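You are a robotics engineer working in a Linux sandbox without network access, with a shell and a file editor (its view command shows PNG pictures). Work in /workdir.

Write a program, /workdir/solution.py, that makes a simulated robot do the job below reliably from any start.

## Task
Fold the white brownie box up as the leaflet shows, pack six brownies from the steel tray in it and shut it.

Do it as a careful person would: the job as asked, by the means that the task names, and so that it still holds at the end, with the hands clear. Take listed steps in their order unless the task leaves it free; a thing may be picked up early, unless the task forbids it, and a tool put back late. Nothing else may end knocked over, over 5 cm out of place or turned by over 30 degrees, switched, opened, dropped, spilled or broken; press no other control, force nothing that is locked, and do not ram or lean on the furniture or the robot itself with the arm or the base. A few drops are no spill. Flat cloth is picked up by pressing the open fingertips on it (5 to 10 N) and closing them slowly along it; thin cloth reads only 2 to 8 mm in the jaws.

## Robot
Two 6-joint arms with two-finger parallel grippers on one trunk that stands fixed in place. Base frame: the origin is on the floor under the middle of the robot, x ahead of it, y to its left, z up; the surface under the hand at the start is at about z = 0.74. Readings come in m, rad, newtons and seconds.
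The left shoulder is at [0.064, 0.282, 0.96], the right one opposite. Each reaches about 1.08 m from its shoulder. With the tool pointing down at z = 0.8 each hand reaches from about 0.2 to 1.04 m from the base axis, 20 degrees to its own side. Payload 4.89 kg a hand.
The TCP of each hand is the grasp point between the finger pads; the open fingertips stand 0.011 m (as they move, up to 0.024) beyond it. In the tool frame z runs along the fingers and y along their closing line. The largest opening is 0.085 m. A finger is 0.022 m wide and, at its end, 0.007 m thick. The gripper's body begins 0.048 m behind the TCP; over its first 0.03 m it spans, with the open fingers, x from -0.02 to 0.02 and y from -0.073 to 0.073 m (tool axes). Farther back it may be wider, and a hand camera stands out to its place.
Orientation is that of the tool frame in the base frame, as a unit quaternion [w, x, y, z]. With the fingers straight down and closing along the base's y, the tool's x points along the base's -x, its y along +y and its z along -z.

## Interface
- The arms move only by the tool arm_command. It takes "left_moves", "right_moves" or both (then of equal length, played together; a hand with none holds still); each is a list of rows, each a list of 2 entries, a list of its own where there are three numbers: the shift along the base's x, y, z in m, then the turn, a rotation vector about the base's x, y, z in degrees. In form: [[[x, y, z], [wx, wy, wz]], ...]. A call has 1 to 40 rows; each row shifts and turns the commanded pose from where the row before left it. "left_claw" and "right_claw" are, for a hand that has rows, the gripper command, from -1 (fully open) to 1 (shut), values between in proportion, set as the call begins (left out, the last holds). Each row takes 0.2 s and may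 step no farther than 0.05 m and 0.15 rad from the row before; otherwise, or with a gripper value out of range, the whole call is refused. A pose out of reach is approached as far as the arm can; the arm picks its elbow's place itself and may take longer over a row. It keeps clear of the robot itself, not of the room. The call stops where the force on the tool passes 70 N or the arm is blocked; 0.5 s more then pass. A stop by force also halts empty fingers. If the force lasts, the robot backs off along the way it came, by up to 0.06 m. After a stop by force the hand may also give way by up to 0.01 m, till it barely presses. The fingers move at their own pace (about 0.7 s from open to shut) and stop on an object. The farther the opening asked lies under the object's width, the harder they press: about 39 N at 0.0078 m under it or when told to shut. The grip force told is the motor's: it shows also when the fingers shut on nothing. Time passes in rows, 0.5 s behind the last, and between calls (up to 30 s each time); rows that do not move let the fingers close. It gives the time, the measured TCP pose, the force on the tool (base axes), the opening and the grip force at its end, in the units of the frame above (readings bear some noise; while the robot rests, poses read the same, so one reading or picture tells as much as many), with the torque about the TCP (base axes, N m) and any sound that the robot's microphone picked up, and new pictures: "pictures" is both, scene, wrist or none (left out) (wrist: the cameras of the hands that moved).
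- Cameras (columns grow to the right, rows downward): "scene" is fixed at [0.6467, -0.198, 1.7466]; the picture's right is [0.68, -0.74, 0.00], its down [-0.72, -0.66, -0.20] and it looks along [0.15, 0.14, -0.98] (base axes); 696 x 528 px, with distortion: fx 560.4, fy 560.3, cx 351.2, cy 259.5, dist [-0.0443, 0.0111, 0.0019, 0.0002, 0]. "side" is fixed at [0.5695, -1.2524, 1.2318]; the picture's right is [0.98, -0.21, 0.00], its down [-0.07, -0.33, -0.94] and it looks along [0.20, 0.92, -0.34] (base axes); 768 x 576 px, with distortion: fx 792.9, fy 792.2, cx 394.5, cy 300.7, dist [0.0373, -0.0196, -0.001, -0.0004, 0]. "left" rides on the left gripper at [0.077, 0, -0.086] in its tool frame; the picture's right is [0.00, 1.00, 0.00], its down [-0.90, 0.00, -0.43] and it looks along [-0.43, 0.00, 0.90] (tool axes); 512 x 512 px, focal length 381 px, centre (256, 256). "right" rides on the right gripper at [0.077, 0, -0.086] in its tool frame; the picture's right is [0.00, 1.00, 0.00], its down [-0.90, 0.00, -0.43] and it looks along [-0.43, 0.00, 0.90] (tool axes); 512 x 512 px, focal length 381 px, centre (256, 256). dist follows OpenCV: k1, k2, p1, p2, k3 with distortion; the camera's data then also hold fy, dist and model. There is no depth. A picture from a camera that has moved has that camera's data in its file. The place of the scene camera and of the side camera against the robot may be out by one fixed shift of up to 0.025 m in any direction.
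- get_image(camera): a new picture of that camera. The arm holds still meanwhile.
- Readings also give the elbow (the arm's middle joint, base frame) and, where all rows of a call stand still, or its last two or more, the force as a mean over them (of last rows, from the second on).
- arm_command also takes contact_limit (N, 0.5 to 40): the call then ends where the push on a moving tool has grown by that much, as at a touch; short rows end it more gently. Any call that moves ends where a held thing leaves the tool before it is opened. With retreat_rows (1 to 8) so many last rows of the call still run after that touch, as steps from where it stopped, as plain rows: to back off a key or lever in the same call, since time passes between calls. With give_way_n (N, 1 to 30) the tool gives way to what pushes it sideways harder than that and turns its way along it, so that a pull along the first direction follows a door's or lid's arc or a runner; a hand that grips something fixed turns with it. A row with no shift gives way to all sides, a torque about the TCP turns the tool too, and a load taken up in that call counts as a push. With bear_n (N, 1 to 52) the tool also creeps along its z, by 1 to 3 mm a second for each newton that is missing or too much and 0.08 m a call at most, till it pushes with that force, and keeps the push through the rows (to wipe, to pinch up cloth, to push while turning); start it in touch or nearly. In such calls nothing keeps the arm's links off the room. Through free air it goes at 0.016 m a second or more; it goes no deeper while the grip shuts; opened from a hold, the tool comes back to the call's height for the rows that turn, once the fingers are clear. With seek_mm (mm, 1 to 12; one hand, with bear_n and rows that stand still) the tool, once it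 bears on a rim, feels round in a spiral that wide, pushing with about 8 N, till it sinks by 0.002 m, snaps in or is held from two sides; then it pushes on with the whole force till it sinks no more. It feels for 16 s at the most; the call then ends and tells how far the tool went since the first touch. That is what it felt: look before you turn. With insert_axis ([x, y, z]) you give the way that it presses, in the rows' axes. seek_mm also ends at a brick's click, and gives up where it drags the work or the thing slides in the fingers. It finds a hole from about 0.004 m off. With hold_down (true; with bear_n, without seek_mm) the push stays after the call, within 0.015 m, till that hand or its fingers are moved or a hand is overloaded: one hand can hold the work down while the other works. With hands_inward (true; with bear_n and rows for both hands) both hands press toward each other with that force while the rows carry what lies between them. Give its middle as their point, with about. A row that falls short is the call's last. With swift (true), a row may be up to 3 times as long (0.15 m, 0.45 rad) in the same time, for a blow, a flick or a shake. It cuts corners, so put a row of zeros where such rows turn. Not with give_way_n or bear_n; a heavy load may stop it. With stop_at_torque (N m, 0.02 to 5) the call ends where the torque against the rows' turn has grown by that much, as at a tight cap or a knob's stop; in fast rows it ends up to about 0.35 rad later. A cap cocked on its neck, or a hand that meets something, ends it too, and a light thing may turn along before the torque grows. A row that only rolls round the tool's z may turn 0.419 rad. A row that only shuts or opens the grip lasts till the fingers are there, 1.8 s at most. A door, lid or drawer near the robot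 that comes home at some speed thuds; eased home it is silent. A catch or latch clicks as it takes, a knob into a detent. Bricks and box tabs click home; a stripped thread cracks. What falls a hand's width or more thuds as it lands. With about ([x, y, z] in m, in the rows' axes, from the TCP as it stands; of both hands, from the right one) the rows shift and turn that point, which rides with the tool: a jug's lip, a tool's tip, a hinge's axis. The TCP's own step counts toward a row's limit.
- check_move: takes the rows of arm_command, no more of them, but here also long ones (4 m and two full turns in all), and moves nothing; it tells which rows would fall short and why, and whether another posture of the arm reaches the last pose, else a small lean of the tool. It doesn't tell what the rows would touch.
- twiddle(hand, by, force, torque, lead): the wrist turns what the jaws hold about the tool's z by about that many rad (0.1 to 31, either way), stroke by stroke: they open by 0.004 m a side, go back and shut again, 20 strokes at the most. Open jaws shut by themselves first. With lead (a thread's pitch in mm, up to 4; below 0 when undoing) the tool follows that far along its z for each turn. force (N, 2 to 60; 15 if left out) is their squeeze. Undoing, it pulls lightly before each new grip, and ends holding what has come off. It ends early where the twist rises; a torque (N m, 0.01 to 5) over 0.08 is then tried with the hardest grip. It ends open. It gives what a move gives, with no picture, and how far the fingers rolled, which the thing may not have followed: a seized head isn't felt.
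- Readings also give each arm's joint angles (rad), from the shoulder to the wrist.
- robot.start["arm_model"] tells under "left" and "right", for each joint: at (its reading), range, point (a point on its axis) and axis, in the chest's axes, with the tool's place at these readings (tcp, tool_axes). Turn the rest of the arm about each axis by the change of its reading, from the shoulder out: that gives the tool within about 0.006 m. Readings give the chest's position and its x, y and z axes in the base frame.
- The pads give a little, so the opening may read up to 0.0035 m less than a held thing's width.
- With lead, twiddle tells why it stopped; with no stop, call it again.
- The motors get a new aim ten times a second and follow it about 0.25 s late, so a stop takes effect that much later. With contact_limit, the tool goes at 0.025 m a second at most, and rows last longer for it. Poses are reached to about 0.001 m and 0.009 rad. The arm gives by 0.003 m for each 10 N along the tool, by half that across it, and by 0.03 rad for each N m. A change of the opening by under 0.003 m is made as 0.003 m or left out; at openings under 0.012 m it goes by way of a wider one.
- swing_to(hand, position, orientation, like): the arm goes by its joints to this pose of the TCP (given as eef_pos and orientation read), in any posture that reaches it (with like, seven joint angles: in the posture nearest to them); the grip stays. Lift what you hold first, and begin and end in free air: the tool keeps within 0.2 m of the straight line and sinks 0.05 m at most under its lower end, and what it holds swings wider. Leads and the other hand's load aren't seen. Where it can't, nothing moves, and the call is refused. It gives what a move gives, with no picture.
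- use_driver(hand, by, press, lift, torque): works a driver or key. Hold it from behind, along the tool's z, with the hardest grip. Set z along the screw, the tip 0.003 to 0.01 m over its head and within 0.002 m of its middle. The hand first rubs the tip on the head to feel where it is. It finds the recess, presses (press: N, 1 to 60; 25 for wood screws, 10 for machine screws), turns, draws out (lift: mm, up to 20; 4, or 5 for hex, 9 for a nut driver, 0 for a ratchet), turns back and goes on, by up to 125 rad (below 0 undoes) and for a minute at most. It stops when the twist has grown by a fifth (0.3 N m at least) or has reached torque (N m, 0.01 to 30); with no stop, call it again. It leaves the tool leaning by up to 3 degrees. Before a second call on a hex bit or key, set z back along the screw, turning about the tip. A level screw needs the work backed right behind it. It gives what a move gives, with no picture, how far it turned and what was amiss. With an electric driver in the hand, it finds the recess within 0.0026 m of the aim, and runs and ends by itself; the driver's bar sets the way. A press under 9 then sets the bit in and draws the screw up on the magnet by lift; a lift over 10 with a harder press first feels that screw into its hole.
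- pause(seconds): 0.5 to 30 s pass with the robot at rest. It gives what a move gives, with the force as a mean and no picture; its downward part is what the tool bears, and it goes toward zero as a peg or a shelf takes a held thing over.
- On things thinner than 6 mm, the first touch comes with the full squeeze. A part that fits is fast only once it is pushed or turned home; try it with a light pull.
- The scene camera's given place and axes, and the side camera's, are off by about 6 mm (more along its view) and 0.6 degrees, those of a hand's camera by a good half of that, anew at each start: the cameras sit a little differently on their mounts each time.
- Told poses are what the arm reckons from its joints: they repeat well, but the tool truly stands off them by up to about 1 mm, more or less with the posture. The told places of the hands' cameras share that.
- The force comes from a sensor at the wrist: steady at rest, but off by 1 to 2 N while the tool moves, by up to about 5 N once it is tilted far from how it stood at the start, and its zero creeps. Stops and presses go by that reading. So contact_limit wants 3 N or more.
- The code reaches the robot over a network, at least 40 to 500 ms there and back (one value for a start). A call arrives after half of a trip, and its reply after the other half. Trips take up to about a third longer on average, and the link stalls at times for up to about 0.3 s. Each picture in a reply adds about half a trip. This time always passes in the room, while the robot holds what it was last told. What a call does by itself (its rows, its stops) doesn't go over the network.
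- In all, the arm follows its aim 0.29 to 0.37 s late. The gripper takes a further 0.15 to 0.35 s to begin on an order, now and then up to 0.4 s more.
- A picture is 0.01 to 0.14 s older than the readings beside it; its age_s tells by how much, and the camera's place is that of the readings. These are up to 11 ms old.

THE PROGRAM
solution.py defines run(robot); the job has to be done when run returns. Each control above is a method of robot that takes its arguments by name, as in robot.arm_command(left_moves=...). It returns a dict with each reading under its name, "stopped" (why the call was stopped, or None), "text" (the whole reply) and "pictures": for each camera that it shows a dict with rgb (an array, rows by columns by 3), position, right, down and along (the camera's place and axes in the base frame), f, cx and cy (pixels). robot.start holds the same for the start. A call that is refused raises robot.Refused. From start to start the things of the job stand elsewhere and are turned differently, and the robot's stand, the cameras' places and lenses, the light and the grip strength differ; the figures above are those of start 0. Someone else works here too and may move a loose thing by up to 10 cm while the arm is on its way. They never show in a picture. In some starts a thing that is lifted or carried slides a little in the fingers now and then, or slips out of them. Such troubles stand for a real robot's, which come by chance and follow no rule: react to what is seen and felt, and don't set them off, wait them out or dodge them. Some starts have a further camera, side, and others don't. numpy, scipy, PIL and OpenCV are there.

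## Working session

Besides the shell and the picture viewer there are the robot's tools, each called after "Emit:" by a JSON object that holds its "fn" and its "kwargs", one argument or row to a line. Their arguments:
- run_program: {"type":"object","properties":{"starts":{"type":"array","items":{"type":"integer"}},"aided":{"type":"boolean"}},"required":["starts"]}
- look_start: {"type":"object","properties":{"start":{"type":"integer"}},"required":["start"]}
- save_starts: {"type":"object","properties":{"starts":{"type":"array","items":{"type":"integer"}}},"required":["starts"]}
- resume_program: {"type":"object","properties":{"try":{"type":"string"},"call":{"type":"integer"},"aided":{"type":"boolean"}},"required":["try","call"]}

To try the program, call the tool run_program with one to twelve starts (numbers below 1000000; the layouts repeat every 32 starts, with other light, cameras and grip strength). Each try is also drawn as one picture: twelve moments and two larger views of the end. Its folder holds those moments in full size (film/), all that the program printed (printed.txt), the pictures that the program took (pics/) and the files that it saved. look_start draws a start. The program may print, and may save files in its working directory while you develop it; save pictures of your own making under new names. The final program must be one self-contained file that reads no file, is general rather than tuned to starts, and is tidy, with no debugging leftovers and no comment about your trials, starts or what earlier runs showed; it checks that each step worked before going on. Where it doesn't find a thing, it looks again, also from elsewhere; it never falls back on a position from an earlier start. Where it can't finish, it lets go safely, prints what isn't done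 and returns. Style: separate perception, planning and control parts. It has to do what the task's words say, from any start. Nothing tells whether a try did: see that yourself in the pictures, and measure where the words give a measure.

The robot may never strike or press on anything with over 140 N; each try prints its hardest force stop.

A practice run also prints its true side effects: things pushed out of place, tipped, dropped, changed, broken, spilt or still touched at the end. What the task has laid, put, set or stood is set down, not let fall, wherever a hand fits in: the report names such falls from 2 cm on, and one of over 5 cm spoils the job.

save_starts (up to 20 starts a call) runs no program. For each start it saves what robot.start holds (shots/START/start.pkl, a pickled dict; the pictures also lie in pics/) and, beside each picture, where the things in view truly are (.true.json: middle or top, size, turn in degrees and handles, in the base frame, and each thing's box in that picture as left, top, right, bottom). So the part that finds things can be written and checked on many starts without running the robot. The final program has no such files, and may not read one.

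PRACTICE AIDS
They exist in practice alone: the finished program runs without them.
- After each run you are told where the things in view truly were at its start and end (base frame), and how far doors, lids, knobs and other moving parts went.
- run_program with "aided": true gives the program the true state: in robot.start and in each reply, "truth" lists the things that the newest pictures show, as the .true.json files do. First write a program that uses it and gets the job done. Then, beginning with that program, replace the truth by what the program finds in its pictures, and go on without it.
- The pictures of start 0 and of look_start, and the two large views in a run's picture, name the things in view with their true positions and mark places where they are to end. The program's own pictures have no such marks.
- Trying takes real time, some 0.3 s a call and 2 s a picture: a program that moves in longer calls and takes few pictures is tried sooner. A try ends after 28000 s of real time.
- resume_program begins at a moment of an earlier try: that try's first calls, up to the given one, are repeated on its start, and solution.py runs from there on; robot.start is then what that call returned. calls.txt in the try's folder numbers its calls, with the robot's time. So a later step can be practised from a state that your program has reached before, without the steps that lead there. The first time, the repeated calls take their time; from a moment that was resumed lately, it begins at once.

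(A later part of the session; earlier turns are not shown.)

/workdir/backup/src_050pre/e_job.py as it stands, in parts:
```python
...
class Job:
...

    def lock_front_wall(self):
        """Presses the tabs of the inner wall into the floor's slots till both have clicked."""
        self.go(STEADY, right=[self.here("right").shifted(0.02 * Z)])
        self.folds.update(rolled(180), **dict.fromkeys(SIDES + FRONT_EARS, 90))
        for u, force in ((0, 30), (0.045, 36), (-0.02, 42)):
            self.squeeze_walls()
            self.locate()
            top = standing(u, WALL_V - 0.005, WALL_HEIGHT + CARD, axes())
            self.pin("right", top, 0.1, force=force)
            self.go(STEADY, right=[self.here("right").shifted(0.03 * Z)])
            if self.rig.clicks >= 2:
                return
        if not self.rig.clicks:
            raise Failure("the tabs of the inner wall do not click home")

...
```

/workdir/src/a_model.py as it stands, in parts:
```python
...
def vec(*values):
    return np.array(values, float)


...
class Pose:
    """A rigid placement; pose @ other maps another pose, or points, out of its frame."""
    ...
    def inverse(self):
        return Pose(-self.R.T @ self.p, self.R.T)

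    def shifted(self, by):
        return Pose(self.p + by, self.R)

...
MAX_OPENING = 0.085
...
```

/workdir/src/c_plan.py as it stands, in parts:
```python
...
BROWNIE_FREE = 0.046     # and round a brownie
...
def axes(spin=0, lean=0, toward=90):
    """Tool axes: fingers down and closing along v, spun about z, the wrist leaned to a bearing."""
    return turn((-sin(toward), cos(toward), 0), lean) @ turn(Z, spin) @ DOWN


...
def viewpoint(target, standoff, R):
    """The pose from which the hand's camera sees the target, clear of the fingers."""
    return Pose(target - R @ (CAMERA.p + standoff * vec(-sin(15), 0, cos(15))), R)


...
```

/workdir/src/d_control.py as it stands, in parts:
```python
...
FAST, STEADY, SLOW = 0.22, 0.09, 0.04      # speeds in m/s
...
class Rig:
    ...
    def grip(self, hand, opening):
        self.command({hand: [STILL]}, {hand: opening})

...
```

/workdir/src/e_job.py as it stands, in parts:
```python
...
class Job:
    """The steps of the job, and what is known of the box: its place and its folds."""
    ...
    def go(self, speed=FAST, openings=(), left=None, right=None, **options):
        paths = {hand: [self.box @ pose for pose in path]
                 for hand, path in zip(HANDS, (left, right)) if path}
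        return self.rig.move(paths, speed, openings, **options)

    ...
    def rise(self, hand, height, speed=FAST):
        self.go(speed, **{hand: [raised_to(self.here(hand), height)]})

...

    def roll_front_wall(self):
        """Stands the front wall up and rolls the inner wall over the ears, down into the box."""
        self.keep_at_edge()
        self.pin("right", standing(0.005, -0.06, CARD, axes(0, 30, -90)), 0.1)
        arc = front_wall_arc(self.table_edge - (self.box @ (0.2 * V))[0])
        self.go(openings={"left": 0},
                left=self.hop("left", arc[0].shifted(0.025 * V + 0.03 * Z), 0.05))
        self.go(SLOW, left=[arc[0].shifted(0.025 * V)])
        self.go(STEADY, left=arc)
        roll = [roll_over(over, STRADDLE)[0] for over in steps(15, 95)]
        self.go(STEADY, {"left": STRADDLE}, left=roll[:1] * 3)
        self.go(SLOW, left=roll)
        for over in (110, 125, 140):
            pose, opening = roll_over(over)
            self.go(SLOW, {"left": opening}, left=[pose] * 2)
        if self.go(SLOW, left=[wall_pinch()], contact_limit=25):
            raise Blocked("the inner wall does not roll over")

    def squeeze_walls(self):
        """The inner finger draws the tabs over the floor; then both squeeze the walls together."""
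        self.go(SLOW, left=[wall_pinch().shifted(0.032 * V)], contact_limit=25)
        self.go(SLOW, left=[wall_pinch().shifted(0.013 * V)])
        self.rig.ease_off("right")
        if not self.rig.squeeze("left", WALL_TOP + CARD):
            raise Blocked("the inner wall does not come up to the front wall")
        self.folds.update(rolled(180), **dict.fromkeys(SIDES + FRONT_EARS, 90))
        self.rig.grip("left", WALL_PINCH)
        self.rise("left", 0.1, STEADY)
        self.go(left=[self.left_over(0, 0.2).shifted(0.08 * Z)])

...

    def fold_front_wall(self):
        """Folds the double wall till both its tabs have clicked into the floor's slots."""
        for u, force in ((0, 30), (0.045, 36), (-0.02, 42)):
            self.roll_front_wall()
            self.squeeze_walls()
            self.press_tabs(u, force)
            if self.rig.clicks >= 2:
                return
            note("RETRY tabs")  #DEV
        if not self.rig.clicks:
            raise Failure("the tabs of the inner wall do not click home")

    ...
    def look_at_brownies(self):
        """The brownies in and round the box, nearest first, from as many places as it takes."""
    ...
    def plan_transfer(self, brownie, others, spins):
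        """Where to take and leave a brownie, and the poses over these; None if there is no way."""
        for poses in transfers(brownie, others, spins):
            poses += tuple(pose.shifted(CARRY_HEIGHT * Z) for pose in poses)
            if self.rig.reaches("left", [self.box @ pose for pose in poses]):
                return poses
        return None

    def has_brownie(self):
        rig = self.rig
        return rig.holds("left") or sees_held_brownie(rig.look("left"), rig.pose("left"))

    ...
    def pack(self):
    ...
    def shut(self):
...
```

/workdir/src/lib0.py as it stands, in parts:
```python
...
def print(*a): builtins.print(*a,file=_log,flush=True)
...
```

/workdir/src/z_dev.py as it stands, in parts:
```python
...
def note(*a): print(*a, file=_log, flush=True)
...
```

View /tmp/a.png

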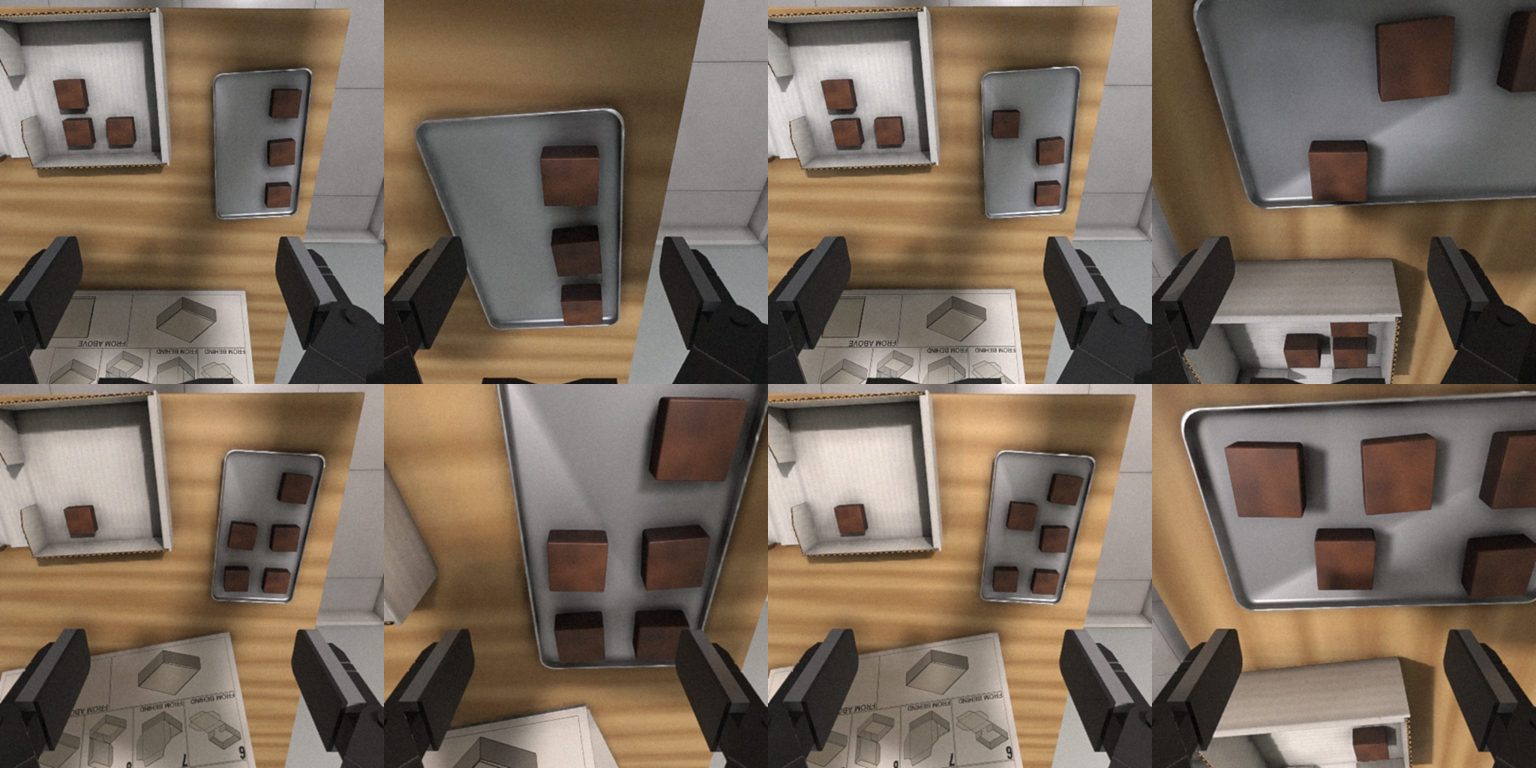

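```bash
cd /workdir && cat > solution.py <<'E'
def run(robot):
    print(robot.start["stopped"])
    print([l for l in robot.start["text"].split("\n") if "joint" not in l and "chest" not in l and "elbow" not in l and "orient" not in l])
E
sed -n 138,150p runs/059_start1011/calls.txt
```

```text
138 302.2 s arm_command
139 304.4 s arm_command
140 305.4 s arm_command
141 307.1 s arm_command
142 308.8 s arm_command
143 310.0 s arm_command
144 311.9 s arm_command
145 312.9 s arm_command
146 315.1 s arm_command
147 317.3 s arm_command
148 318.9 s pause
149 320.7 s arm_command
150 322.2 s arm_command
```

Emit:
{"fn": "resume_program", "kwargs": {
  "try": "059_start1011",
  "call": 146,
  "aided": true
}}

```text
start 1011: the program ran to its end; ended at 315 s after 0 calls; force stops 1, the hardest at 70 N; side effects: brownie box front is still touched; brownie box inner is still touched; picture: runs/061_start1011/film.png
truly, at the start (base frame, m): white brownie box middle [0.846, -0.151, 0.741], turned 146.0 degrees; brownie middle [0.712, 0.121, 0.753], turned -87.0 degrees; white brownie box inside top [0.845, -0.152, 0.743], turned 146.0 degrees; brownie middle [0.709, 0.181, 0.753], turned -90.0 degrees; brownie middle [0.844, 0.188, 0.753], turned -87.0 degrees; brownie middle [0.776, 0.185, 0.753], turned -84.0 degrees; brownie middle [0.78, 0.125, 0.753], turned -90.0 degrees; brownie middle [0.848, 0.128, 0.753], turned -84.0 degrees; white brownie box right lid wing middle [0.629, -0.288, 0.741], turned to 0.0 degrees (shut 90.0, open 0.0); white brownie box right back ear middle [0.687, -0.185, 0.741], turned to 0.0 degrees (shut 90.0, open 0.0); white brownie box lid middle [0.717, -0.342, 0.741], turned to 0.0 degrees (shut 90.0, open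 0.0); white brownie box back wall middle [0.78, -0.249, 0.741], turned to -0.0 degrees (shut 90.0, open 0.0); steel tray middle [0.778, 0.155, 0.745], turned -87.0 degrees; white brownie box lid flap middle [0.656, -0.432, 0.741], turned to 0.0 degrees (shut 90.0, open 0.0); white brownie box right side middle [0.752, -0.087, 0.741], turned to 0.0 degrees (shut 90.0, open 0.0); white brownie box left lid wing middle [0.8, -0.403, 0.741], turned to 0.0 degrees (shut 90.0, open 0.0)
truly, at the end (base frame, m): white brownie box middle [0.639, -0.147, 0.741], turned 180.0 degrees; brownie middle [0.712, 0.121, 0.753], turned -87.0 degrees; white brownie box inside top [0.639, -0.149, 0.743], turned 180.0 degrees; brownie middle [0.709, 0.181, 0.753], turned -90.0 degrees; brownie middle [0.844, 0.188, 0.753], turned -87.0 degrees; brownie middle [0.776, 0.185, 0.753], turned -84.0 degrees; brownie middle [0.78, 0.125, 0.753], turned -90.0 degrees; brownie middle [0.848, 0.128, 0.753], turned -84.0 degrees; white brownie box inner wall middle [0.64, -0.074, 0.771], turned to 56.9 degrees (shut 90.0, open 0.0); white brownie box front wall middle [0.64, -0.055, 0.768], turned to 88.8 degrees (shut 90.0, open 0.0); white brownie box wall top middle [0.64, -0.058, 0.794], turned to 96.4 degrees (shut 90.0, open 0.0); white brownie box right front ear middle [0.583, -0.059, 0.768], turned to 89.5 degrees (shut 90.0, open 0.0); white brownie box left back ear middle [0.696, -0.238, 0.768], turned to 86.5 degrees (shut 90.0, open 0.0); white brownie box back wall middle [0.639, -0.266, 0.741], turned to -0.0 degrees (shut 90.0, open 0.0); white brownie box right back ear middle [0.582, -0.237, 0.768], turned to 85.6 degrees (shut 90.0, open 0.0); white brownie box left front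 ear middle [0.697, -0.06, 0.768], turned to 89.6 degrees (shut 90.0, open 0.0)
truly, parts that move: white brownie box right lid wing turns from 90 (shut) to 0 (open) degrees: 0 at the start, 0 to 0 on the way, -0 at the end; white brownie box right back ear turns from 90 (shut) to 0 (open) degrees: 0 at the start, -78.3 to 149.3 on the way, 85.6 at the end; white brownie box lid turns from 90 (shut) to 0 (open) degrees: 0 at the start, 0 to 0 on the way, -0 at the end; white brownie box back wall turns from 90 (shut) to 0 (open) degrees: -0 at the start, -0.3 to 0.1 on the way, -0 at the end; white brownie box lid flap turns from 90 (shut) to 0 (open) degrees: 0 at the start, 0 to 0 on the way, 0 at the end; white brownie box right side turns from 90 (shut) to 0 (open) degrees: 0 at the start, 0 to 161 on the way, 87.4 at the end; white brownie box left lid wing turns from 90 (shut) to 0 (open) degrees: 0 at the start, 0 to 0 on the way, 0 at the end; white brownie box left back ear turns from 90 (shut) to 0 (open) degrees: 0 at the start, -78.4 to 149.5 on the way, 86.5 at the end
None
['t: 315.1', 'left_eef_pos: [0.629, -0.0703, 0.7688]', 'left_wrist_force: [-0.7, 0.4, 2.3]', 'left_wrist_torque: [-0.08, -0.04, 0.03]', 'left_grip_width: 0.0328', 'left_grasp_force: 2.0', 'right_eef_pos: [0.6439, -0.2307, 0.794]', 'right_wrist_force: [0.2, 0.8, -0.2]', 'right_wrist_torque: [-0.08, 0.05, 0.01]', 'right_grip_width: 0.0', 'right_grasp_force: 0.1', 'stops so far: 1, the hardest at 70 N']
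```

Emit:
{"fn": "resume_program", "kwargs": {
  "try": "059_start1011",
  "call": 144,
  "aided": true
}}

```text
start 1011: the program ran to its end; ended at 312 s after 0 calls; force stops 1, the hardest at 70 N; side effects: brownie box is still touched; brownie box inner is still touched; picture: runs/062_start1011/film.png
truly, at the start (base frame, m): white brownie box middle [0.846, -0.151, 0.741], turned 146.0 degrees; brownie middle [0.712, 0.121, 0.753], turned -87.0 degrees; white brownie box inside top [0.845, -0.152, 0.743], turned 146.0 degrees; brownie middle [0.709, 0.181, 0.753], turned -90.0 degrees; brownie middle [0.844, 0.188, 0.753], turned -87.0 degrees; brownie middle [0.776, 0.185, 0.753], turned -84.0 degrees; brownie middle [0.78, 0.125, 0.753], turned -90.0 degrees; brownie middle [0.848, 0.128, 0.753], turned -84.0 degrees; white brownie box right lid wing middle [0.629, -0.288, 0.741], turned to 0.0 degrees (shut 90.0, open 0.0); white brownie box right back ear middle [0.687, -0.185, 0.741], turned to 0.0 degrees (shut 90.0, open 0.0); white brownie box lid middle [0.717, -0.342, 0.741], turned to 0.0 degrees (shut 90.0, open 0.0); white brownie box back wall middle [0.78, -0.249, 0.741], turned to -0.0 degrees (shut 90.0, open 0.0); steel tray middle [0.778, 0.155, 0.745], turned -87.0 degrees; white brownie box lid flap middle [0.656, -0.432, 0.741], turned to 0.0 degrees (shut 90.0, open 0.0); white brownie box right side middle [0.752, -0.087, 0.741], turned to 0.0 degrees (shut 90.0, open 0.0); white brownie box left lid wing middle [0.8, -0.403, 0.741], turned to 0.0 degrees (shut 90.0, open 0.0)
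truly, at the end (base frame, m): white brownie box middle [0.64, -0.149, 0.741], turned 179.0 degrees; brownie middle [0.712, 0.121, 0.753], turned -87.0 degrees; white brownie box inside top [0.64, -0.151, 0.743], turned 179.0 degrees; brownie middle [0.709, 0.181, 0.753], turned -90.0 degrees; brownie middle [0.844, 0.188, 0.753], turned -87.0 degrees; brownie middle [0.776, 0.185, 0.753], turned -84.0 degrees; brownie middle [0.78, 0.125, 0.753], turned -90.0 degrees; brownie middle [0.848, 0.128, 0.753], turned -84.0 degrees; white brownie box inner wall middle [0.64, -0.074, 0.77], turned to 59.5 degrees (shut 90.0, open 0.0); white brownie box front wall middle [0.641, -0.057, 0.768], turned to 88.8 degrees (shut 90.0, open 0.0); white brownie box wall top middle [0.64, -0.06, 0.794], turned to 96.4 degrees (shut 90.0, open 0.0); white brownie box back wall middle [0.639, -0.267, 0.742], turned to 0.0 degrees (shut 90.0, open 0.0); white brownie box right front ear middle [0.583, -0.06, 0.768], turned to 89.5 degrees (shut 90.0, open 0.0); white brownie box left back ear middle [0.696, -0.24, 0.768], turned to 86.5 degrees (shut 90.0, open 0.0); white brownie box right back ear middle [0.582, -0.239, 0.768], turned to 85.6 degrees (shut 90.0, open 0.0); white brownie box left front ear middle [0.698, -0.061, 0.768], turned to 89.5 degrees (shut 90.0, open 0.0)
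truly, parts that move: white brownie box right lid wing turns from 90 (shut) to 0 (open) degrees: 0 at the start, 0 to 0 on the way, -0 at the end; white brownie box right back ear turns from 90 (shut) to 0 (open) degrees: 0 at the start, -78.3 to 149.3 on the way, 85.6 at the end; white brownie box lid turns from 90 (shut) to 0 (open) degrees: 0 at the start, 0 to 0 on the way, -0 at the end; white brownie box back wall turns from 90 (shut) to 0 (open) degrees: -0 at the start, -0.3 to 0.1 on the way, 0 at the end; white brownie box lid flap turns from 90 (shut) to 0 (open) degrees: 0 at the start, 0 to 0 on the way, 0 at the end; white brownie box right side turns from 90 (shut) to 0 (open) degrees: 0 at the start, 0 to 161 on the way, 87.4 at the end; white brownie box left lid wing turns from 90 (shut) to 0 (open) degrees: 0 at the start, 0 to 0 on the way, 0 at the end; white brownie box left back ear turns from 90 (shut) to 0 (open) degrees: 0 at the start, -78.4 to 149.5 on the way, 86.5 at the end
stopped in row 5 (right hand): the force on the tool passed its limit at 70 N (the readings are from after the stop); the commanded pose is now the measured one
['t: 311.9', 'left_eef_pos: [0.6302, -0.0678, 0.7733]', 'left_wrist_force: [-0.3, -2.5, 2.6]', 'left_wrist_torque: [0.13, -0.04, 0.02]', 'left_grip_width: 0.0324', 'left_grasp_force: 0.9', 'right_eef_pos: [0.6442, -0.2294, 0.7651]', 'right_wrist_force: [-1.7, 3.1, 6.6]', 'right_wrist_torque: [-0.03, 0.12, 0.01]', 'right_grip_width: 0.0', 'right_grasp_force: 0.1', 'stops so far: 1, the hardest at 70 N', 'stopped in row 5 (right hand): the force on the tool passed its limit at 70 N (the readings are from after the stop); the commanded pose is now the measured one']
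```

```bash
cd /workdir && for d in runs/053_* runs/060_* runs/051_* runs/052_*; do [ -f $d/log.txt ] && (echo $d; grep -B1 -A3 -m1 "squeeze_walls" $d/log.txt | sed 's/stopped in row/sir/; s/(left hand)//; s/squeeze_walls/sw/; s/roll_front_wall/rf/' | cut -c1-150); done
```

```text
runs/053_start41
#128 294s rf L(-10 77 32.5) F(1 2 7) w34.1 g3.9 iw=52 ffe=90
#129 296s sw L(-11 85 29.9) F(2 -3 1) w32.9 g1.4 fw=89 iw=64 sir 2 : the held thing left the tool
#130 298s sw L(-10 104 31.1) F(1 -15 4) w36.0 g7.9 r:F(-1 9 29) B(2 4 0 y0 t0) wt=70 iw=106
#131 300s sw L(-10 90 28.6) F(-0 0 0) w32.9
#132 302s sw R(5 -72 42.5) F(1 0 -2) w0.0 B(1 3 0 y0 t0)
runs/053_start42
#128 299s rf L(-9 78 32.3) F(1 4 6) w31.5 g4.0 iw=55
#129 301s sw L(-10 95 33.6) F(0 -2 1) w33.3 r:F(-2 9 29) B(1 8 0 y0 t0) iw=72 fw=89 wt=90 sir 5 : the force on the tool changed by as much as was aske
#130 302s sw L(-10 89 28.8) F(-0 -2 1) w33.3 B(1 7 0 y0 t0) iw=67
#131 304s sw R(6 -72 41.5) F(1 0 -2) w0.0 B(1 12 1 y0 t0) iw=63
#132 306s sw L(-10 89 28.9) F(1 0 2) w9.1 g28.4 B(1 1 1 y0 t0) iw=109 wt=71 fbe=86
runs/053_start43
#128 281s rf L(-9 77 32.6) F(1 6 7) w33.1 g5.0
#129 282s sw L(-10 84 30.2) F(-1 -2 -0) w31.5 B(2 2 0 y0 t0) iw=64 fw=89 sir 3 : the held thing left the tool
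#130 284s sw L(-10 101 32.2) F(1 -18 4) w34.0 g9.2 r:F(-4 6 29) B(1 9 0 y0 t0) iw=92 wt=77
#131 286s sw L(-10 89 29.0) F(1 -1 -1) w31.5 g1.6 B(2 9 0 y0 t0) iw=83 wt=75
#132 287s sw R(5 -72 42.3) F(1 -0 1) w0.0 B(2 12 1 y0 t0) iw=78 wt=77
runs/053_start44
#129 282s rf L(-9 77 31.8) F(-0 4 7) w33.3 g3.3 iw=54
#130 284s sw L(-10 102 31.2) F(0 -17 2) w37.2 g9.0 r:F(-2 8 28) B(2 8 0 y0 t0) iw=92 fw=89 wt=78
#131 286s sw L(-10 89 28.9) F(1 -2 -2) w33.3 g1.0 iw=82 wt=74
#132 289s sw R(5 -72 42.7) F(1 -0 0) w0.0 B(2 12 1 y0 t0) iw=76 wt=76
#133 291s sw L(-10 89 29.4) F(0 0 -0) w9.1 g13.2 B(1 1 1 y1 t0) iw=109 wt=71
runs/053_start46
#128 318s rf L(-9 78 33.3) F(0 9 9) w32.4 g6.8 iw=54
#129 321s sw L(-9 101 32.1) F(0 -19 6) w36.0 g9.3 r:F(-2 8 30) B(1 10 0 y0 t0) iw=79 fw=89 wt=85 ffe=90
#130 323s sw L(-10 89 28.9) F(0 -1 1) w32.4 iw=67 wt=88
#131 324s sw R(5 -71 40.8) F(-0 -1 -2) w0.0 B(1 11 1 y0 t0)
#132 329s sw L(-10 89 29.3) F(0 0 -0) w9.4 g17.8 B(1 0 2 y0 t0) iw=109 wt=72
runs/053_start47
#128 273s rf L(-9 77 32.5) F(0 4 5) w32.9 g4.6
#129 275s sw L(-11 92 33.2) F(-1 -2 0) w31.6 g1.1 r:F(-5 7 29) B(2 9 0 y0 t0) fw=89 wt=96 iw=62 sir 5 : the force on the tool changed by as much as wa
#130 276s sw L(-10 88 29.4) F(0 -1 1) w31.6 g0.9
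#131 278s sw R(6 -72 42.5) F(-2 -0 0) w0.0 B(2 12 1 y0 t0) iw=59
#132 281s sw L(-10 90 28.7) F(-0 -1 -1) w9.2 g31.4 B(1 1 1 y0 t0) fbe=87 wt=71 iw=109
runs/053_start48
#127 274s rf L(-9 77 32.5) F(1 8 10) w35.3 g6.7 r:F(-2 -1 29) iw=51
#128 276s sw L(-11 85 29.3) F(1 -2 0) w32.9 g1.3 fw=89 iw=64 sir 3 : the held thing left the tool
#129 278s sw L(-10 103 31.7) F(-0 -16 4) w35.7 g8.0 r:F(-0 9 29) B(2 5 0 y1 t0) wt=71 iw=104
#130 279s sw L(-10 90 28.6) F(1 0 0) w32.9
#131 282s sw R(5 -72 41.6) F(1 0 -2) w0.0 B(1 3 0 y1 t0)
runs/053_start49
#122 277s rf L(-9 76 33.1) F(-1 7 10) w33.6 g5.6 iw=53
#123 279s sw L(-11 100 30.9) F(1 -16 1) w33.6 g8.5 r:F(-3 8 31) B(2 5 0 y0 t0) wt=73 iw=100
#124 280s sw L(-10 88 28.8) F(-0 1 -1) w32.0
#125 283s sw R(5 -73 42.2) F(-0 0 -0) w0.0 B(1 10 1 y0 t0) fw=88 iw=82
#126 286s sw L(-11 88 29.1) F(-0 0 -1) w9.2 g32.7 B(0 -1 3 y-1 t1) fw=90 wt=70 iw=110
runs/060_start1011
#135 301s rf L(-9 77 33.1) F(-1 7 10) w32.8 g5.5
#136 303s sw L(-10 101 32.3) F(-0 -18 4) w33.6 g8.9 r:F(-3 10 30) B(1 7 0 y1 t0) wt=75 iw=96
#137 305s sw L(-10 90 28.8) F(-0 -1 1) w31.2
#138 306s sw R(6 -72 41.8) F(-0 1 -1) w0.0 B(1 11 1 y0 t0) fw=88 iw=81
#139 308s sw L(-9 89 28.3) F(-0 0 1) w9.2 g26.5 B(1 1 1 y1 t0) fw=90 wt=71 iw=109
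runs/060_start1012
#142 291s rf L(-9 77 32.4) F(0 5 7) w32.4 g5.1
#143 293s sw L(-10 102 32.4) F(0 -17 2) w35.2 g8.6 r:F(-2 10 29) B(2 8 0 y0 t0) nfe=90 fw=89 wt=78 iw=91 ffe=90
#144 294s sw L(-10 89 29.8) F(0 -1 -0) w32.8 g0.9 iw=80
#145 296s sw R(5 -72 42.9) F(0 -0 -0) w0.0 B(2 12 1 y0 t0) iw=75
#146 299s sw L(-10 89 29.5) F(1 -1 -2) w9.2 g21.5 B(2 1 1 y0 t0) wt=71 iw=109
runs/060_start1023
#128 275s rf L(-10 76 31.2) F(0 1 4) w33.3 g2.4 iw=54
#129 278s sw L(-11 102 32.5) F(-0 -16 5) w35.7 g8.8 r:F(-4 9 30) B(1 6 0 y0 t0) iw=99 wt=73 ffe=90
#130 279s sw L(-11 89 29.0) F(0 0 -0) w32.5
#131 281s sw R(5 -72 41.9) F(-0 -0 -2) w0.0 B(0 12 1 y0 t0) nfe=90 fw=88 iw=81
#132 283s sw L(-10 89 28.9) F(1 1 -0) w9.1 g17.5 B(0 1 1 y0 t0) fw=90 iw=109 wt=71
runs/051_start41
runs/052_start41
```

```bash
cd /workdir && for d in runs/050_* ; do [ -f $d/log.txt ] && (echo $d; sed -n '/== fold_front_wall/,/== raise_back/p' $d/log.txt | grep -v "match\|look_from\| locate" | sed -n '12,19p' | sed 's/stopped in row/sir/; s/(left hand)//; s/squeeze_walls/sw/; s/roll_front_wall/rf/; s/fold_front_wall/ff/; s/the held thing left the tool/left/' | cut -c1-140); done | head -75; grep -n -A22 "def squeeze_walls\|def roll_front_wall" runs/050_start41/solution.py | sed -n 14,50p
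```

```text
runs/050_start32
runs/050_start34
runs/050_start36
runs/050_start38
runs/050_start39
runs/050_start41
runs/050_start42
runs/050_start43
1308-        self.go(STEADY, right=[self.here("right").shifted(0.02 * Z)])
1309-        self.folds.update(rolled(180), **dict.fromkeys(SIDES + FRONT_EARS, 90))
1310-        for u, force in ((0, 30), (0.045, 36), (-0.02, 42)):
1311-            self.squeeze_walls()
1312-            self.locate()
1313-            top = standing(u, WALL_V - 0.005, WALL_HEIGHT + CARD, axes())
1314-            self.pin("right", top, 0.1, force=force)
1315-            self.go(STEADY, right=[self.here("right").shifted(0.03 * Z)])
1316-            if self.rig.clicks >= 2:
1317-                return
```

```bash
cd /workdir && for d in runs/050_* ; do [ -f $d/log.txt ] && (echo $d; sed -n '/== roll_front_wall/,/== raise_back/p' $d/log.txt | grep -v "match\|look_from\| locate" | sed -n '13,21p' | sed 's/stopped in row/sir/; s/(left hand)//; s/squeeze_walls/sw/; s/roll_front_wall/rf/; s/lock_front_wall/lf/; s/the held thing left the tool/left/' | cut -c1-120); done | head -85; grep '^==' runs/050_start41/log.txt; sed -n 1283,1308p runs/050_start41/solution.py
```

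```text
runs/050_start32
runs/050_start34
runs/050_start36
runs/050_start38
runs/050_start39
runs/050_start41
runs/050_start42
runs/050_start43
== survey after call 0 real 0
== slide_to_edge after call 10 real 22
== raise_sides after call 37 real 79
== fold_ears after call 65 real 180
== raise_front_wall after call 111 real 376
== lock_front_wall after call 125 real 428
        self.go(SLOW, left=[arc[0].shifted(0.025 * V)])
        self.go(STEADY, left=arc)
        roll = [roll_over(over, STRADDLE)[0] for over in steps(15, 95)]
        self.go(STEADY, {"left": STRADDLE}, left=roll[:1] * 3)
        self.go(SLOW, left=roll)
        for over in (110, 125, 140):
            pose, opening = roll_over(over)
            self.go(SLOW, {"left": opening}, left=[pose] * 2)
        self.go(SLOW, {"left": WALL_PINCH}, left=[wall_pinch()])
        if not self.rig.holds("left") or self.rig.opening("left") > WALL_PINCH + 0.005:
            raise Blocked("the inner wall does not roll over")

    def squeeze_walls(self):
        """The left hand, astride both walls, squeezes the inner one up to the front wall."""
        if distance(self.here("left"), wall_pinch()) > 0.02:
            self.locate(v=-0.2)
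            self.descend("left", wall_pinch().shifted(0.011 * V), 0.1, WALL_PINCH)
        self.rig.grip("left", 0.003)
        self.rig.wait(1)
        self.rig.grip("left", WALL_PINCH)
        self.rise("left", 0.1, STEADY)
        self.go(left=[self.left_over(0, 0.2).shifted(0.08 * Z)])

    def lock_front_wall(self):
        """Presses the tabs of the inner wall into the floor's slots till both have clicked."""
        self.go(STEADY, right=[self.here("right").shifted(0.02 * Z)])
```

```bash
cd /workdir && for d in runs/050_* ; do [ -f $d/log.txt ] && (echo $d; grep -B2 -A5 '== lock_front_wall' $d/log.txt | grep -v "match\|look_from\| locate\|^==" | sed 's/stopped in row/sir/; s/(left hand)//; s/squeeze_walls/sw/; s/raise_front_wall/rf/; s/lock_front_wall/lf/; s/the held thing left the tool/left/' | cut -c1-120); done | head -85; cat runs/051_start41/log.txt runs/052_start41/log.txt | grep -v "match\|look_from\| locate" | cut -c1-130 | grep -i "trial\|squeeze\|lock" | head -30
```

```text
runs/050_start32
#130 282s rf L(-9 78 54.1) F(-0 4 8) w31.9 g7.9 B(2 0 0 y0 t0) iw=37
#131 284s rf L(-10 77 28.7) F(-1 3 0) w34.8 g3.8 iw=54 fw=89
#132 286s lf R(5 -72 43.3) F(3 -1 1) w0.0 B(2 -1 0 y0 t0)
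#133 287s lf R(5 -72 62.9) F(3 -1 1) w0.0 B(2 -1 1 y0 t0)
#134 289s sw L(-9 76 29.5) F(1 1 3) w9.1 g25.5 B(2 -13 1 y0 t0) iw=109 wt=72
#136 293s sw L(-10 76 29.3) F(0 0 0) w34.4 iw=101 wt=78
#137 295s sw L(-10 76 99.8) F(0 1 -1) w34.4
runs/050_start34
#123 281s rf L(-9 77 54.8) F(0 4 6) w33.9 g3.0 nfe=90 iw=34
#124 282s rf L(-9 77 33.8) F(0 6 8) w34.8 g4.9 iw=51
#125 285s lf R(5 -71 40.1) F(0 1 -2) w0.0 B(1 0 0 y0 t0) iw=53
#126 286s lf R(6 -72 44.3) F(-0 1 -2) w0.0
#127 288s sw L(-9 75 31.4) F(-1 2 5) w15.3 g19.4 B(1 -11 0 y0 t0) wt=72 iw=101
#129 293s sw L(-10 75 31.2) F(-0 0 0) w34.5 B(0 -12 1 y0 t0) wt=78
#130 295s sw L(-10 75 98.7) F(0 0 -0) w34.5
runs/050_start36
#138 293s rf L(-10 77 53.0) F(0 0 5) w32.8 g2.0
#139 294s rf L(-9 77 32.9) F(-0 3 7) w32.8 g3.4 iw=53
#140 296s lf R(5 -73 42.5) F(1 1 -2) w0.0
#141 297s lf R(6 -73 43.4) F(1 1 -1) w0.0
#142 300s sw L(-9 76 31.4) F(2 -1 6) w9.2 g29.3 B(2 -13 1 y0 t0) wt=71 iw=109 fbe=87
#144 304s sw L(-10 76 31.5) F(-0 0 0) w34.0 B(2 -12 1 y0 t0) wt=77 iw=102
#145 305s sw L(-10 76 97.5) F(-0 0 -0) w34.0
runs/050_start38
#137 343s rf L(-10 76 51.7) F(1 2 4) w34.5 g5.0 iw=36
#138 344s rf L(-10 77 31.6) F(-0 5 7) w34.0 g4.4 nfe=91 iw=53 ffe=91
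#139 346s lf R(5 -72 42.1) F(1 1 -0) w0.0 B(0 -1 0 y1 t0)
#140 348s lf l:F(0 2 3) R(7 -73 44.6) F(1 2 -0) w0.0
#141 350s sw L(-9 76 29.1) F(-1 2 4) w21.3 g16.4 B(1 -7 1 y1 t0) fw=89 wt=81 iw=86
#143 354s sw L(-11 76 28.1) F(0 1 -0) w34.5 B(0 -13 1 y1 t0) wt=79 iw=100 fbe=88
#144 356s sw L(-10 76 100.5) F(1 1 -1) w34.5
runs/050_start39
#129 286s rf L(-10 77 53.0) F(-1 2 7) w33.5 g3.4 iw=35 ffe=92
#130 287s rf L(-9 77 31.7) F(0 4 7) w33.5 g4.1 iw=54
#131 289s lf R(5 -72 43.0) F(-0 1 1) w0.0 B(1 0 0 y0 t0)
#132 290s lf R(5 -72 43.8) F(-0 1 1) w0.0 ffe=90
#133 292s sw L(-10 76 29.5) F(-1 2 5) w10.5 g19.9 B(-1 -12 0 y0 t0) wt=69 iw=109
#135 295s sw L(-10 76 28.2) F(0 -0 -0) w34.1 B(0 -13 1 y0 t0) wt=78 iw=101
#136 297s sw L(-10 76 100.8) F(0 -0 -0) w34.1
runs/050_start41
#124 284s rf L(-11 77 51.6) F(-2 2 3) w34.7 g5.4
#125 286s rf L(-9 77 33.4) F(1 6 9) w34.4 g5.0 iw=51
#126 288s lf l:F(0 2 4) R(5 -72 42.3) F(1 1 -1) w0.0 B(0 -1 0 y0 t0) iw=54
#127 289s lf R(8 -74 43.3) F(1 1 -1) w0.0
#128 291s sw L(-9 76 30.7) F(0 2 6) w22.9 g18.7 B(0 -7 1 y0 t0) fw=89 wt=86 iw=78
#130 295s sw L(-10 76 28.7) F(0 -0 1) w34.4 g0.9 B(0 -1 1 y0 t0) wt=78 iw=74
#131 296s sw L(-10 76 99.6) F(0 0 0) w34.4 g1.5 B(0 6 39 y0 t16) bw=7 fw=87 wt=75 iw=70
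runs/050_start42
runs/050_start43
#124 272s rf L(-9 76 62.8) F(-2 6 22) w33.6 g3.3 iw=4 wt=4
#125 273s rf L(-9 76 61.9) F(-8 10 60) w34.7 g8.5 iw=5
#126 276s lf R(5 -72 42.0) F(1 -0 2) w0.0 B(1 0 0 y1 t0)
#127 277s lf R(5 -72 44.0) F(0 -1 2) w0.0
#128 281s sw L(-6 80 63.2) F(-7 24 64) w6.9 g18.2 B(4 -8 0 y1 t0) nfe=114 iw=-4 wt=0 ffe=114
#130 286s sw L(-6 79 63.6) F(-0 1 -0) w34.0 B(3 -47 1 y1 t0) nfe=88 iw=1 fw=63 ffe=88
#131 287s sw L(-11 75 66.1) F(-0 1 -1) w34.0 B(-2 -58 1 y1 t0) fw=57 wt=2
== trial after call 125 real 385
#126 288s trial l:F(-0 2 5) R(5 -72 41.7) F(1 1 -1) w0.0 B(0 -1 0 y0 t0) ns=88 nbe=86 nfe=90 fw=90 wt=98 fbe=87 fs=87 iw=54 ffe=90
#127 289s trial R(7 -74 43.8) F(1 1 -1) w0.0
#128 291s trial L(-9 76 30.8) F(-2 2 6) w23.2 g19.8 B(0 -6 0 y0 t0) fw=89 wt=88 iw=76
#137 301s trial L(-9 75 30.9) F(-1 0 4) w9.3 g17.2 B(0 -13 1 y0 t0) wt=72 iw=109
#139 304s trial L(-10 76 32.5) F(0 0 -0) w9.3 g18.1 B(-1 -13 2 y0 t0)
#141 306s trial L(-10 76 31.0) F(-1 2 5) w9.3 g16.8 B(-1 -13 1 y0 t0)
== trial after call 125 real 2
#126 287s trial L(-11 79 25.8) F(-0 -2 2) w32.9 g0.9 r:F(-3 2 30) B(1 1 0 y0 t0) ns=90 nbe=86 nfe=90 fw=90 wt=98 fbe=87 fs=87 iw=5
#127 288s trial L(-12 82 25.5) F(0 -7 2) w33.5 g3.5 iw=60
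#128 289s trial L(-11 86 25.8) F(0 -11 2) w34.4 g5.2 fs=90 iw=64
#129 291s trial L(-12 91 25.3) F(-0 -13 2) w37.2 g6.3 B(1 2 0 y0 t0) fw=89 wt=88 iw=75
#130 292s trial L(-11 96 25.6) F(0 -14 0) w37.2 g7.2 B(1 3 0 y0 t0) wt=79 iw=89
#131 294s trial l:F(0 -1 4) R(5 -72 41.6) F(1 1 -1) w0.0 B(1 8 0 y0 t0)
#132 295s trial L(-11 87 25.5) F(0 3 4) w34.7 g1.1 R(7 -75 44.1) F(1 0 -2) w0.0 B(1 9 0 y0 t0) iw=72
#133 298s trial L(-11 87 26.9) F(-1 4 9) w10.9 g13.9 B(1 -1 1 y0 t0) wt=69 iw=109
#137 303s trial L(-11 87 26.8) F(-2 2 9) w9.3 g23.4 B(1 -2 1 y0 t0) wt=74 iw=106
```

```bash
cd /workdir && cat tools/ed.py tools/build.py | head -60; cat > src/x.py <<'E'
def trial(self):
    carry, transfer, n = Job.carry, Job.transfer, [0]
    def show():
        for b in _S['brownies']:
            note('      truth', np.round(1000 * (self.box.inverse() @ np.array(b['centre']))), b['yaw'], b['tilt'])
    def slippy(job, take, leave, over_take, over_leave):
        n[0] += 1
        gate = over_leave.shifted(vec(-leave.p[0], 0.06 - leave.p[1], 0))
        v = {2: 0.14, 4: 0.105, 6: 0.07, 8: 0.0}.get(n[0])
        if v is None:
            return carry(job, take, leave, over_take, over_leave)
        job.go(STEADY, left=[over_take])
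        a, b = (over_take, gate) if v > 0.06 else (gate, over_leave)
        k = np.clip((v - a.p[1]) / (b.p[1] - a.p[1]), 0, 1)
        job.go(FAST, left=[Pose(a.p + k * (b.p - a.p), b.R)])
        job.rig.grip("left", 0.042)
        note('   INJECTED drop at', v)
        job.rig.grip("left", 0.035)
        job.go(FAST, left=[over_leave])
        note('   has', job.has_brownie())
    Job.carry = slippy
    look = Job.look_at_brownies
    def looked(job):
        r = look(job); note('      seen', [(round(1000 * p.p[0]), round(1000 * p.p[1]), round(p.yaw)) for p in r])
        note('      true', [(*np.round(1000 * (self.box.inverse() @ np.array(b['centre']))).astype(int).tolist(), b['tilt']) for b in _S['brownies']])
        return r
    Job.look_at_brownies = looked
    self.go(openings={"right": MAX_OPENING}, right=[viewpoint(-0.1 * V, 0.44, axes(0, 20, -90))])
    bs = self.look_at_brownies()
    for b, off, speed in zip(bs, (0.012, 0.025, 0.025), (SLOW, SLOW, 0.012)):
        plan = self.plan_transfer(b, [o for o in bs if o is not b], (0,))
        self.go(openings={"left": BROWNIE_FREE}, left=[plan[2].shifted(off * V)])
        self.go(STEADY, left=[plan[0].shifted(0.022 * Z + off * V)])
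        self.go(speed, left=[plan[0].shifted(off * V)], contact_limit=4)
        note(self.rig.reading['stopped'])
        self.rise("left", 0.1)
    self.pack()
    self.shut()
E
python3 tools/build.py dev from=060_1012:pack x=1
```

```text
import re
def sub(f,a,b,n=1):
    p='/workdir/src/'+f+'.py'; s=open(p).read()
    assert a in s,('missing',a); assert n!=1 or s.count(a)==1,('many',a)
    open(p,'w').write(s.replace(a,b))
def put(f,code,after=None):
    """replace (or insert after `after`) each function/method in code"""
    p='/workdir/src/'+f+'.py'; s=open(p).read()
    code=code.strip('\n'); ind=re.match(' *',code).group()
    gap='\n\n' if ind else '\n\n\n'
    for part in re.split(r'\n+(?=%sdef )'%ind,code):
        name=re.match(r' *def (\w+)',part).group(1)
        def span(name):
            m=re.search(r'^%sdef %s\(.*\n(?:(?:%s +.*)?\n)*'%(ind,name,ind),s,re.M)
            return m and (m.start(),m.start()+len(m.group().rstrip('\n')))
        sp=span(name)
        if sp: s=s[:sp[0]]+part+s[sp[1]:]
        else:
            e=span(after)[1]; s=s[:e]+gap+part+s[e:]
        after=name
    open(p,'w').write(s)
def drop(f,name,ind=''):
    p='/workdir/src/'+f+'.py'; s=open(p).read()
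    m=re.search(r'^%sdef %s\(.*\n(?:(?:%s +.*)?\n)*'%(ind,name,ind),s,re.M)
    open(p,'w').write(s[:m.start()]+s[m.end():])
import sys,pickle,glob
# build.py final | build.py dev [from=RUN:step] [first=step] [last=step]
src=''.join(open(f'/workdir/src/{n}.py').read().rstrip('\n')+'\n\n\n' for n in ('a_model','b_see','c_plan','d_control','e_job')).rstrip('\n')+'\n'
o=dict(a.split('=') for a in sys.argv[2:])
if sys.argv[1]=='dev':
    r=None
    if 'from' in o:
        n,s=o['from'].split(':'); d=glob.glob('/workdir/runs/%03d_start%s'%(int(n.split('_')[0]),(n.split('_')+['*'])[1]))[0]; r=(d.split('/')[-1],s)
        print('resume',r[0],'call',pickle.load(open(f'{d}/state_{s}.pkl','rb'))['n'])
    if 'x' in o: src+='\n\n'+open('/workdir/src/x.py').read()+'\nJob.STEPS=Job.STEPS[:0]+(trial,)\n'
    src+='\nRESUME, FIRST, LAST = %r, %r, %r\n'%(r,o.get('first'),o.get('last'))+open('/workdir/src/z_dev.py').read()
else:
    src=''.join(l for l in src.splitlines(True) if not l.rstrip().endswith('#DEV'))
open('/workdir/solution.py','w').write(src); compile(src,'s','exec')
resume 060_start1012 call 216
```

Emit:
{"fn": "resume_program", "kwargs": {
  "try": "060_start1012",
  "call": 216,
  "aided": true
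}}

```text
start 1012: the program ran to its end; ended at 908 s after 306 calls; force stops 0; side effects: brownie was dropped, not set down; brownie was dropped, not set down; brownie was let fall 6 cm into its place; brownie was let fall 7 cm into its place; picture: runs/063_start1012/film.png
truly, at the start (base frame, m): white brownie box middle [0.83, -0.157, 0.741], turned -164.0 degrees; brownie middle [0.716, 0.186, 0.753], turned 88.0 degrees; white brownie box inside top [0.831, -0.159, 0.743], turned -164.0 degrees; brownie middle [0.787, 0.243, 0.753], turned 85.0 degrees; brownie middle [0.784, 0.183, 0.753], turned 91.0 degrees; brownie middle [0.852, 0.18, 0.753], turned 85.0 degrees; brownie middle [0.719, 0.246, 0.753], turned 91.0 degrees; brownie middle [0.855, 0.24, 0.753], turned 88.0 degrees; white brownie box right front ear middle [0.69, -0.075, 0.741], turned to -0.0 degrees (shut 90.0, open 0.0); white brownie box right side middle [0.721, -0.188, 0.741], turned to 0.0 degrees (shut 90.0, open 0.0); white brownie box front wall middle [0.798, -0.043, 0.741], turned to -0.0 degrees (shut 90.0, open 0.0); white brownie box wall top middle [0.79, -0.015, 0.741], turned to -0.0 degrees (shut 90.0, open 0.0); white brownie box inner wall middle [0.782, 0.014, 0.741], turned to -0.0 degrees (shut 90.0, open 0.0); white brownie box right back ear middle [0.753, -0.301, 0.741], turned to 0.0 degrees (shut 90.0, open 0.0); white brownie box back wall middle [0.862, -0.271, 0.741], turned to -0.0 degrees (shut 90.0, open 0.0); white brownie box left front ear middle [0.907, -0.014, 0.741], turned to -0.0 degrees (shut 90.0, open 0.0)
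truly, at the end (base frame, m): white brownie box middle [0.698, -0.01, 0.741], turned -176.0 degrees; brownie middle [0.751, -0.038, 0.752], turned 94.0 degrees; white brownie box inside top [0.698, -0.011, 0.743], turned -176.0 degrees; brownie middle [0.745, 0.022, 0.752], turned -176.0 degrees; brownie middle [0.703, -0.041, 0.752], turned 4.0 degrees; brownie middle [0.701, 0.053, 0.761], turned -81.0 degrees; brownie middle [0.698, 0.017, 0.752], turned -176.0 degrees; brownie middle [0.653, -0.044, 0.752], turned 94.0 degrees; white brownie box lid middle [0.698, -0.017, 0.794], turned to 92.7 degrees (shut 90.0, open 0.0); steel tray middle [0.785, 0.213, 0.745], turned 88.0 degrees; white brownie box wall top middle [0.692, 0.079, 0.794], turned to 93.6 degrees (shut 90.0, open 0.0); white brownie box right lid wing middle [0.616, -0.019, 0.773], turned to 89.7 degrees (shut 90.0, open 0.0); white brownie box lid flap middle [0.692, 0.07, 0.772], turned to 87.1 degrees (shut 90.0, open 0.0); white brownie box right side middle [0.612, -0.015, 0.768], turned to 90.3 degrees (shut 90.0, open 0.0); white brownie box left lid wing middle [0.78, -0.008, 0.773], turned to 89.8 degrees (shut 90.0, open 0.0); white brownie box inner wall middle [0.692, 0.075, 0.768], turned to 85.6 degrees (shut 90.0, open 0.0)
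truly, parts that move: white brownie box right front ear turns from 90 (shut) to 0 (open) degrees: -0 at the start, -78.2 to 150.7 on the way, 89.6 at the end; white brownie box right side turns from 90 (shut) to 0 (open) degrees: 0 at the start, 0 to 160.9 on the way, 90.3 at the end; white brownie box front wall turns from 90 (shut) to 0 (open) degrees: -0 at the start, -0 to 90.6 on the way, 89.5 at the end; white brownie box wall top turns from 90 (shut) to 0 (open) degrees: -0 at the start, -0.1 to 98.2 on the way, 93.6 at the end; white brownie box inner wall turns from 90 (shut) to 0 (open) degrees: -0 at the start, -0 to 109.1 on the way, 85.6 at the end; white brownie box right back ear turns from 90 (shut) to 0 (open) degrees: 0 at the start, -78.2 to 149.2 on the way, 89.5 at the end; white brownie box back wall turns from 90 (shut) to 0 (open) degrees: -0 at the start, -0.2 to 90.5 on the way, 87.6 at the end; white brownie box left front ear turns from 90 (shut) to 0 (open) degrees: -0 at the start, -78.6 to 149.9 on the way, 89.6 at the end
```

```bash
cd /workdir && grep "trial\|seen\|true\|INJ\| has\|stopped" runs/063_start1012/log.txt | sed 's/, /,/g' | cut -c1-170 | head -70; ls runs/063_start1012/v*.pkl | tail -4
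```

```text
== trial after call 216 real 656
#217 458s trial R(-38 -215 318.4) F(1 0 0) w85.2 B(0 1 0 y0 t0) nfe=90 ns=90 fw=90 wt=95 iw=84 nbe=86 bw=2 ffe=90 nlw=90 flw=90 lf=56 fbe=87 fs=90
      seen [(32,194,-7),(100,186,-4),(167,179,-10),(39,253,-1),(107,246,-10),(173,238,-7)]
      true [(33,195,13,0),(108,247,13,0),(101,187,13,0),(169,180,13,0),(40,255,13,0),(176,239,13,0)]
#220 462s trial L(28 207 98.9) F(0 -1 -0) w46.4 B(1 1 0 y0 t0)
#221 464s trial L(29 206 53.8) F(1 -0 -1) w46.4
#222 465s trial L(29 206 45.3) F(0 -1 -1) w46.4 stopped in row 3 (left hand): the force on the tool changed by as much as was asked; the commanded pose now lies on the ro
stopped in row 3 (left hand): the force on the tool changed by as much as was asked; the commanded pose now lies on the row's line,as far along as the tool got
#223 466s trial L(29 206 100.6) F(0 -1 0) w46.4
#224 467s trial L(96 212 98.3) F(1 -1 -0) w46.4
#225 468s trial L(97 211 53.6) F(1 -1 -1) w46.4
#226 470s trial L(96 210 45.6) F(1 0 -1) w46.4 stopped in row 3 (left hand): the force on the tool changed by as much as was asked; the commanded pose now lies on the row
stopped in row 3 (left hand): the force on the tool changed by as much as was asked; the commanded pose now lies on the row's line,as far along as the tool got
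#227 471s trial L(96 211 99.8) F(0 -1 -1) w46.4
#228 472s trial L(164 203 98.9) F(1 -1 0) w46.4
#229 473s trial L(164 204 53.4) F(1 -1 0) w46.4
#230 475s trial L(164 204 46.0) F(0 -0 0) w46.4 stopped in row 6 (left hand): the force on the tool changed by as much as was asked; the commanded pose now lies on the ro
stopped in row 6 (left hand): the force on the tool changed by as much as was asked; the commanded pose now lies on the row's line,as far along as the tool got
#231 476s trial L(164 204 99.1) F(1 -1 -1) w46.4
      seen [(32,193,-7),(100,186,-4),(167,179,-10),(39,253,-4),(107,246,-10),(173,238,-7)]
      true [(33,195,13,0),(108,247,13,0),(101,187,13,0),(168,179,13,0),(40,254,13,0),(175,239,13,0)]
      seen [(52,-31,-1),(100,186,-4),(167,179,-10),(39,253,-1),(107,246,-10),(173,238,-7)]
      true [(52,-31,12,0),(108,247,13,0),(101,187,13,0),(168,179,13,0),(40,254,13,0),(175,239,13,0)]
   INJECTED drop at 0.14
   has True
      seen [(52,-31,-1),(67,133,-1),(166,179,-10),(39,253,-1),(107,246,-10),(173,238,-7)]
      true [(52,-32,12,0),(67,134,14,17),(168,179,13,0),(40,254,13,0),(175,239,13,0),(108,246,13,0)]
      seen [(50,28,-1),(52,-31,-1),(167,179,-10),(39,253,-1),(107,246,-10),(173,238,-7)]
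      true [(52,-31,12,0),(50,29,12,0),(168,179,13,0),(40,254,13,0),(175,239,13,0),(107,247,13,0)]
   INJECTED drop at 0.105
   has True
      seen [(50,28,-1),(52,-31,-1),(63,136,-7),(39,253,-1),(107,246,-10),(173,238,-7)]
      true [(52,-31,12,0),(50,29,12,0),(66,136,9,180),(175,239,13,0),(40,254,13,0),(107,246,13,0)]
      seen [(4,-30,-1),(50,28,-1),(52,-31,-1),(39,253,-1),(107,246,-10),(173,238,-7)]
      true [(51,-31,12,0),(50,29,12,0),(3,-31,12,180),(175,239,13,0),(40,254,13,0),(107,247,13,0)]
   INJECTED drop at 0.07
   has True
      seen [(4,-30,-1),(50,28,-1),(52,-31,-1),(107,246,-10),(173,238,-7)]
      true [(52,-31,12,0),(50,29,12,0),(4,-31,12,180),(8,62,21,90),(175,239,13,0),(108,247,13,0)]
#372 667s carry L(-2 28 56.4) F(0 -0 -1) w34.8 stopped in row 7 (left hand): the force on the tool changed by as much as was asked; the commanded pose now lies on the row
      seen [(4,-30,-1),(50,28,-1),(52,-31,-1),(106,246,-10),(173,239,-7)]
      true [(52,-31,12,0),(50,29,12,0),(4,-31,12,180),(8,62,21,90),(106,247,13,0),(175,239,13,0)]
      seen [(4,-30,-1),(50,28,-1),(52,-31,-1),(46,219,-10),(173,238,-7)]
      true [(52,-31,12,0),(50,29,12,0),(4,-31,12,180),(8,62,21,90),(47,220,13,0),(175,239,13,0)]
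   INJECTED drop at 0.0
   has True
      seen [(3,26,-1),(4,-30,-1),(50,28,-1),(52,-31,-1),(173,238,-7)]
      true [(52,-31,12,0),(50,29,12,0),(4,-31,12,180),(8,62,21,90),(2,27,12,0),(175,239,13,0)]
      seen [(3,26,-1),(4,-30,-1),(-46,-30,-1),(50,28,-1),(52,-31,-1)]
      true [(52,-31,12,0),(50,29,12,0),(4,-31,12,180),(8,62,21,90),(2,27,12,0),(-46,-31,12,0)]
      seen [(3,26,-1),(4,-30,-1),(-46,-30,-1),(50,28,-1),(52,-31,-1)]
      true [(52,-31,12,0),(50,29,12,0),(4,-31,12,180),(8,62,21,90),(3,27,12,0),(-45,-31,12,0)]
      seen [(2,26,-1),(4,-30,-1),(7,54,-13),(-46,-30,-1),(50,28,-1),(52,-31,-1)]
      true [(52,-31,12,0),(50,29,12,0),(3,-31,12,180),(8,62,21,90),(2,27,12,0),(-46,-31,12,0)]
runs/063_start1012/v491.pkl
runs/063_start1012/v493.pkl
runs/063_start1012/v497.pkl
runs/063_start1012/v522.pkl
```

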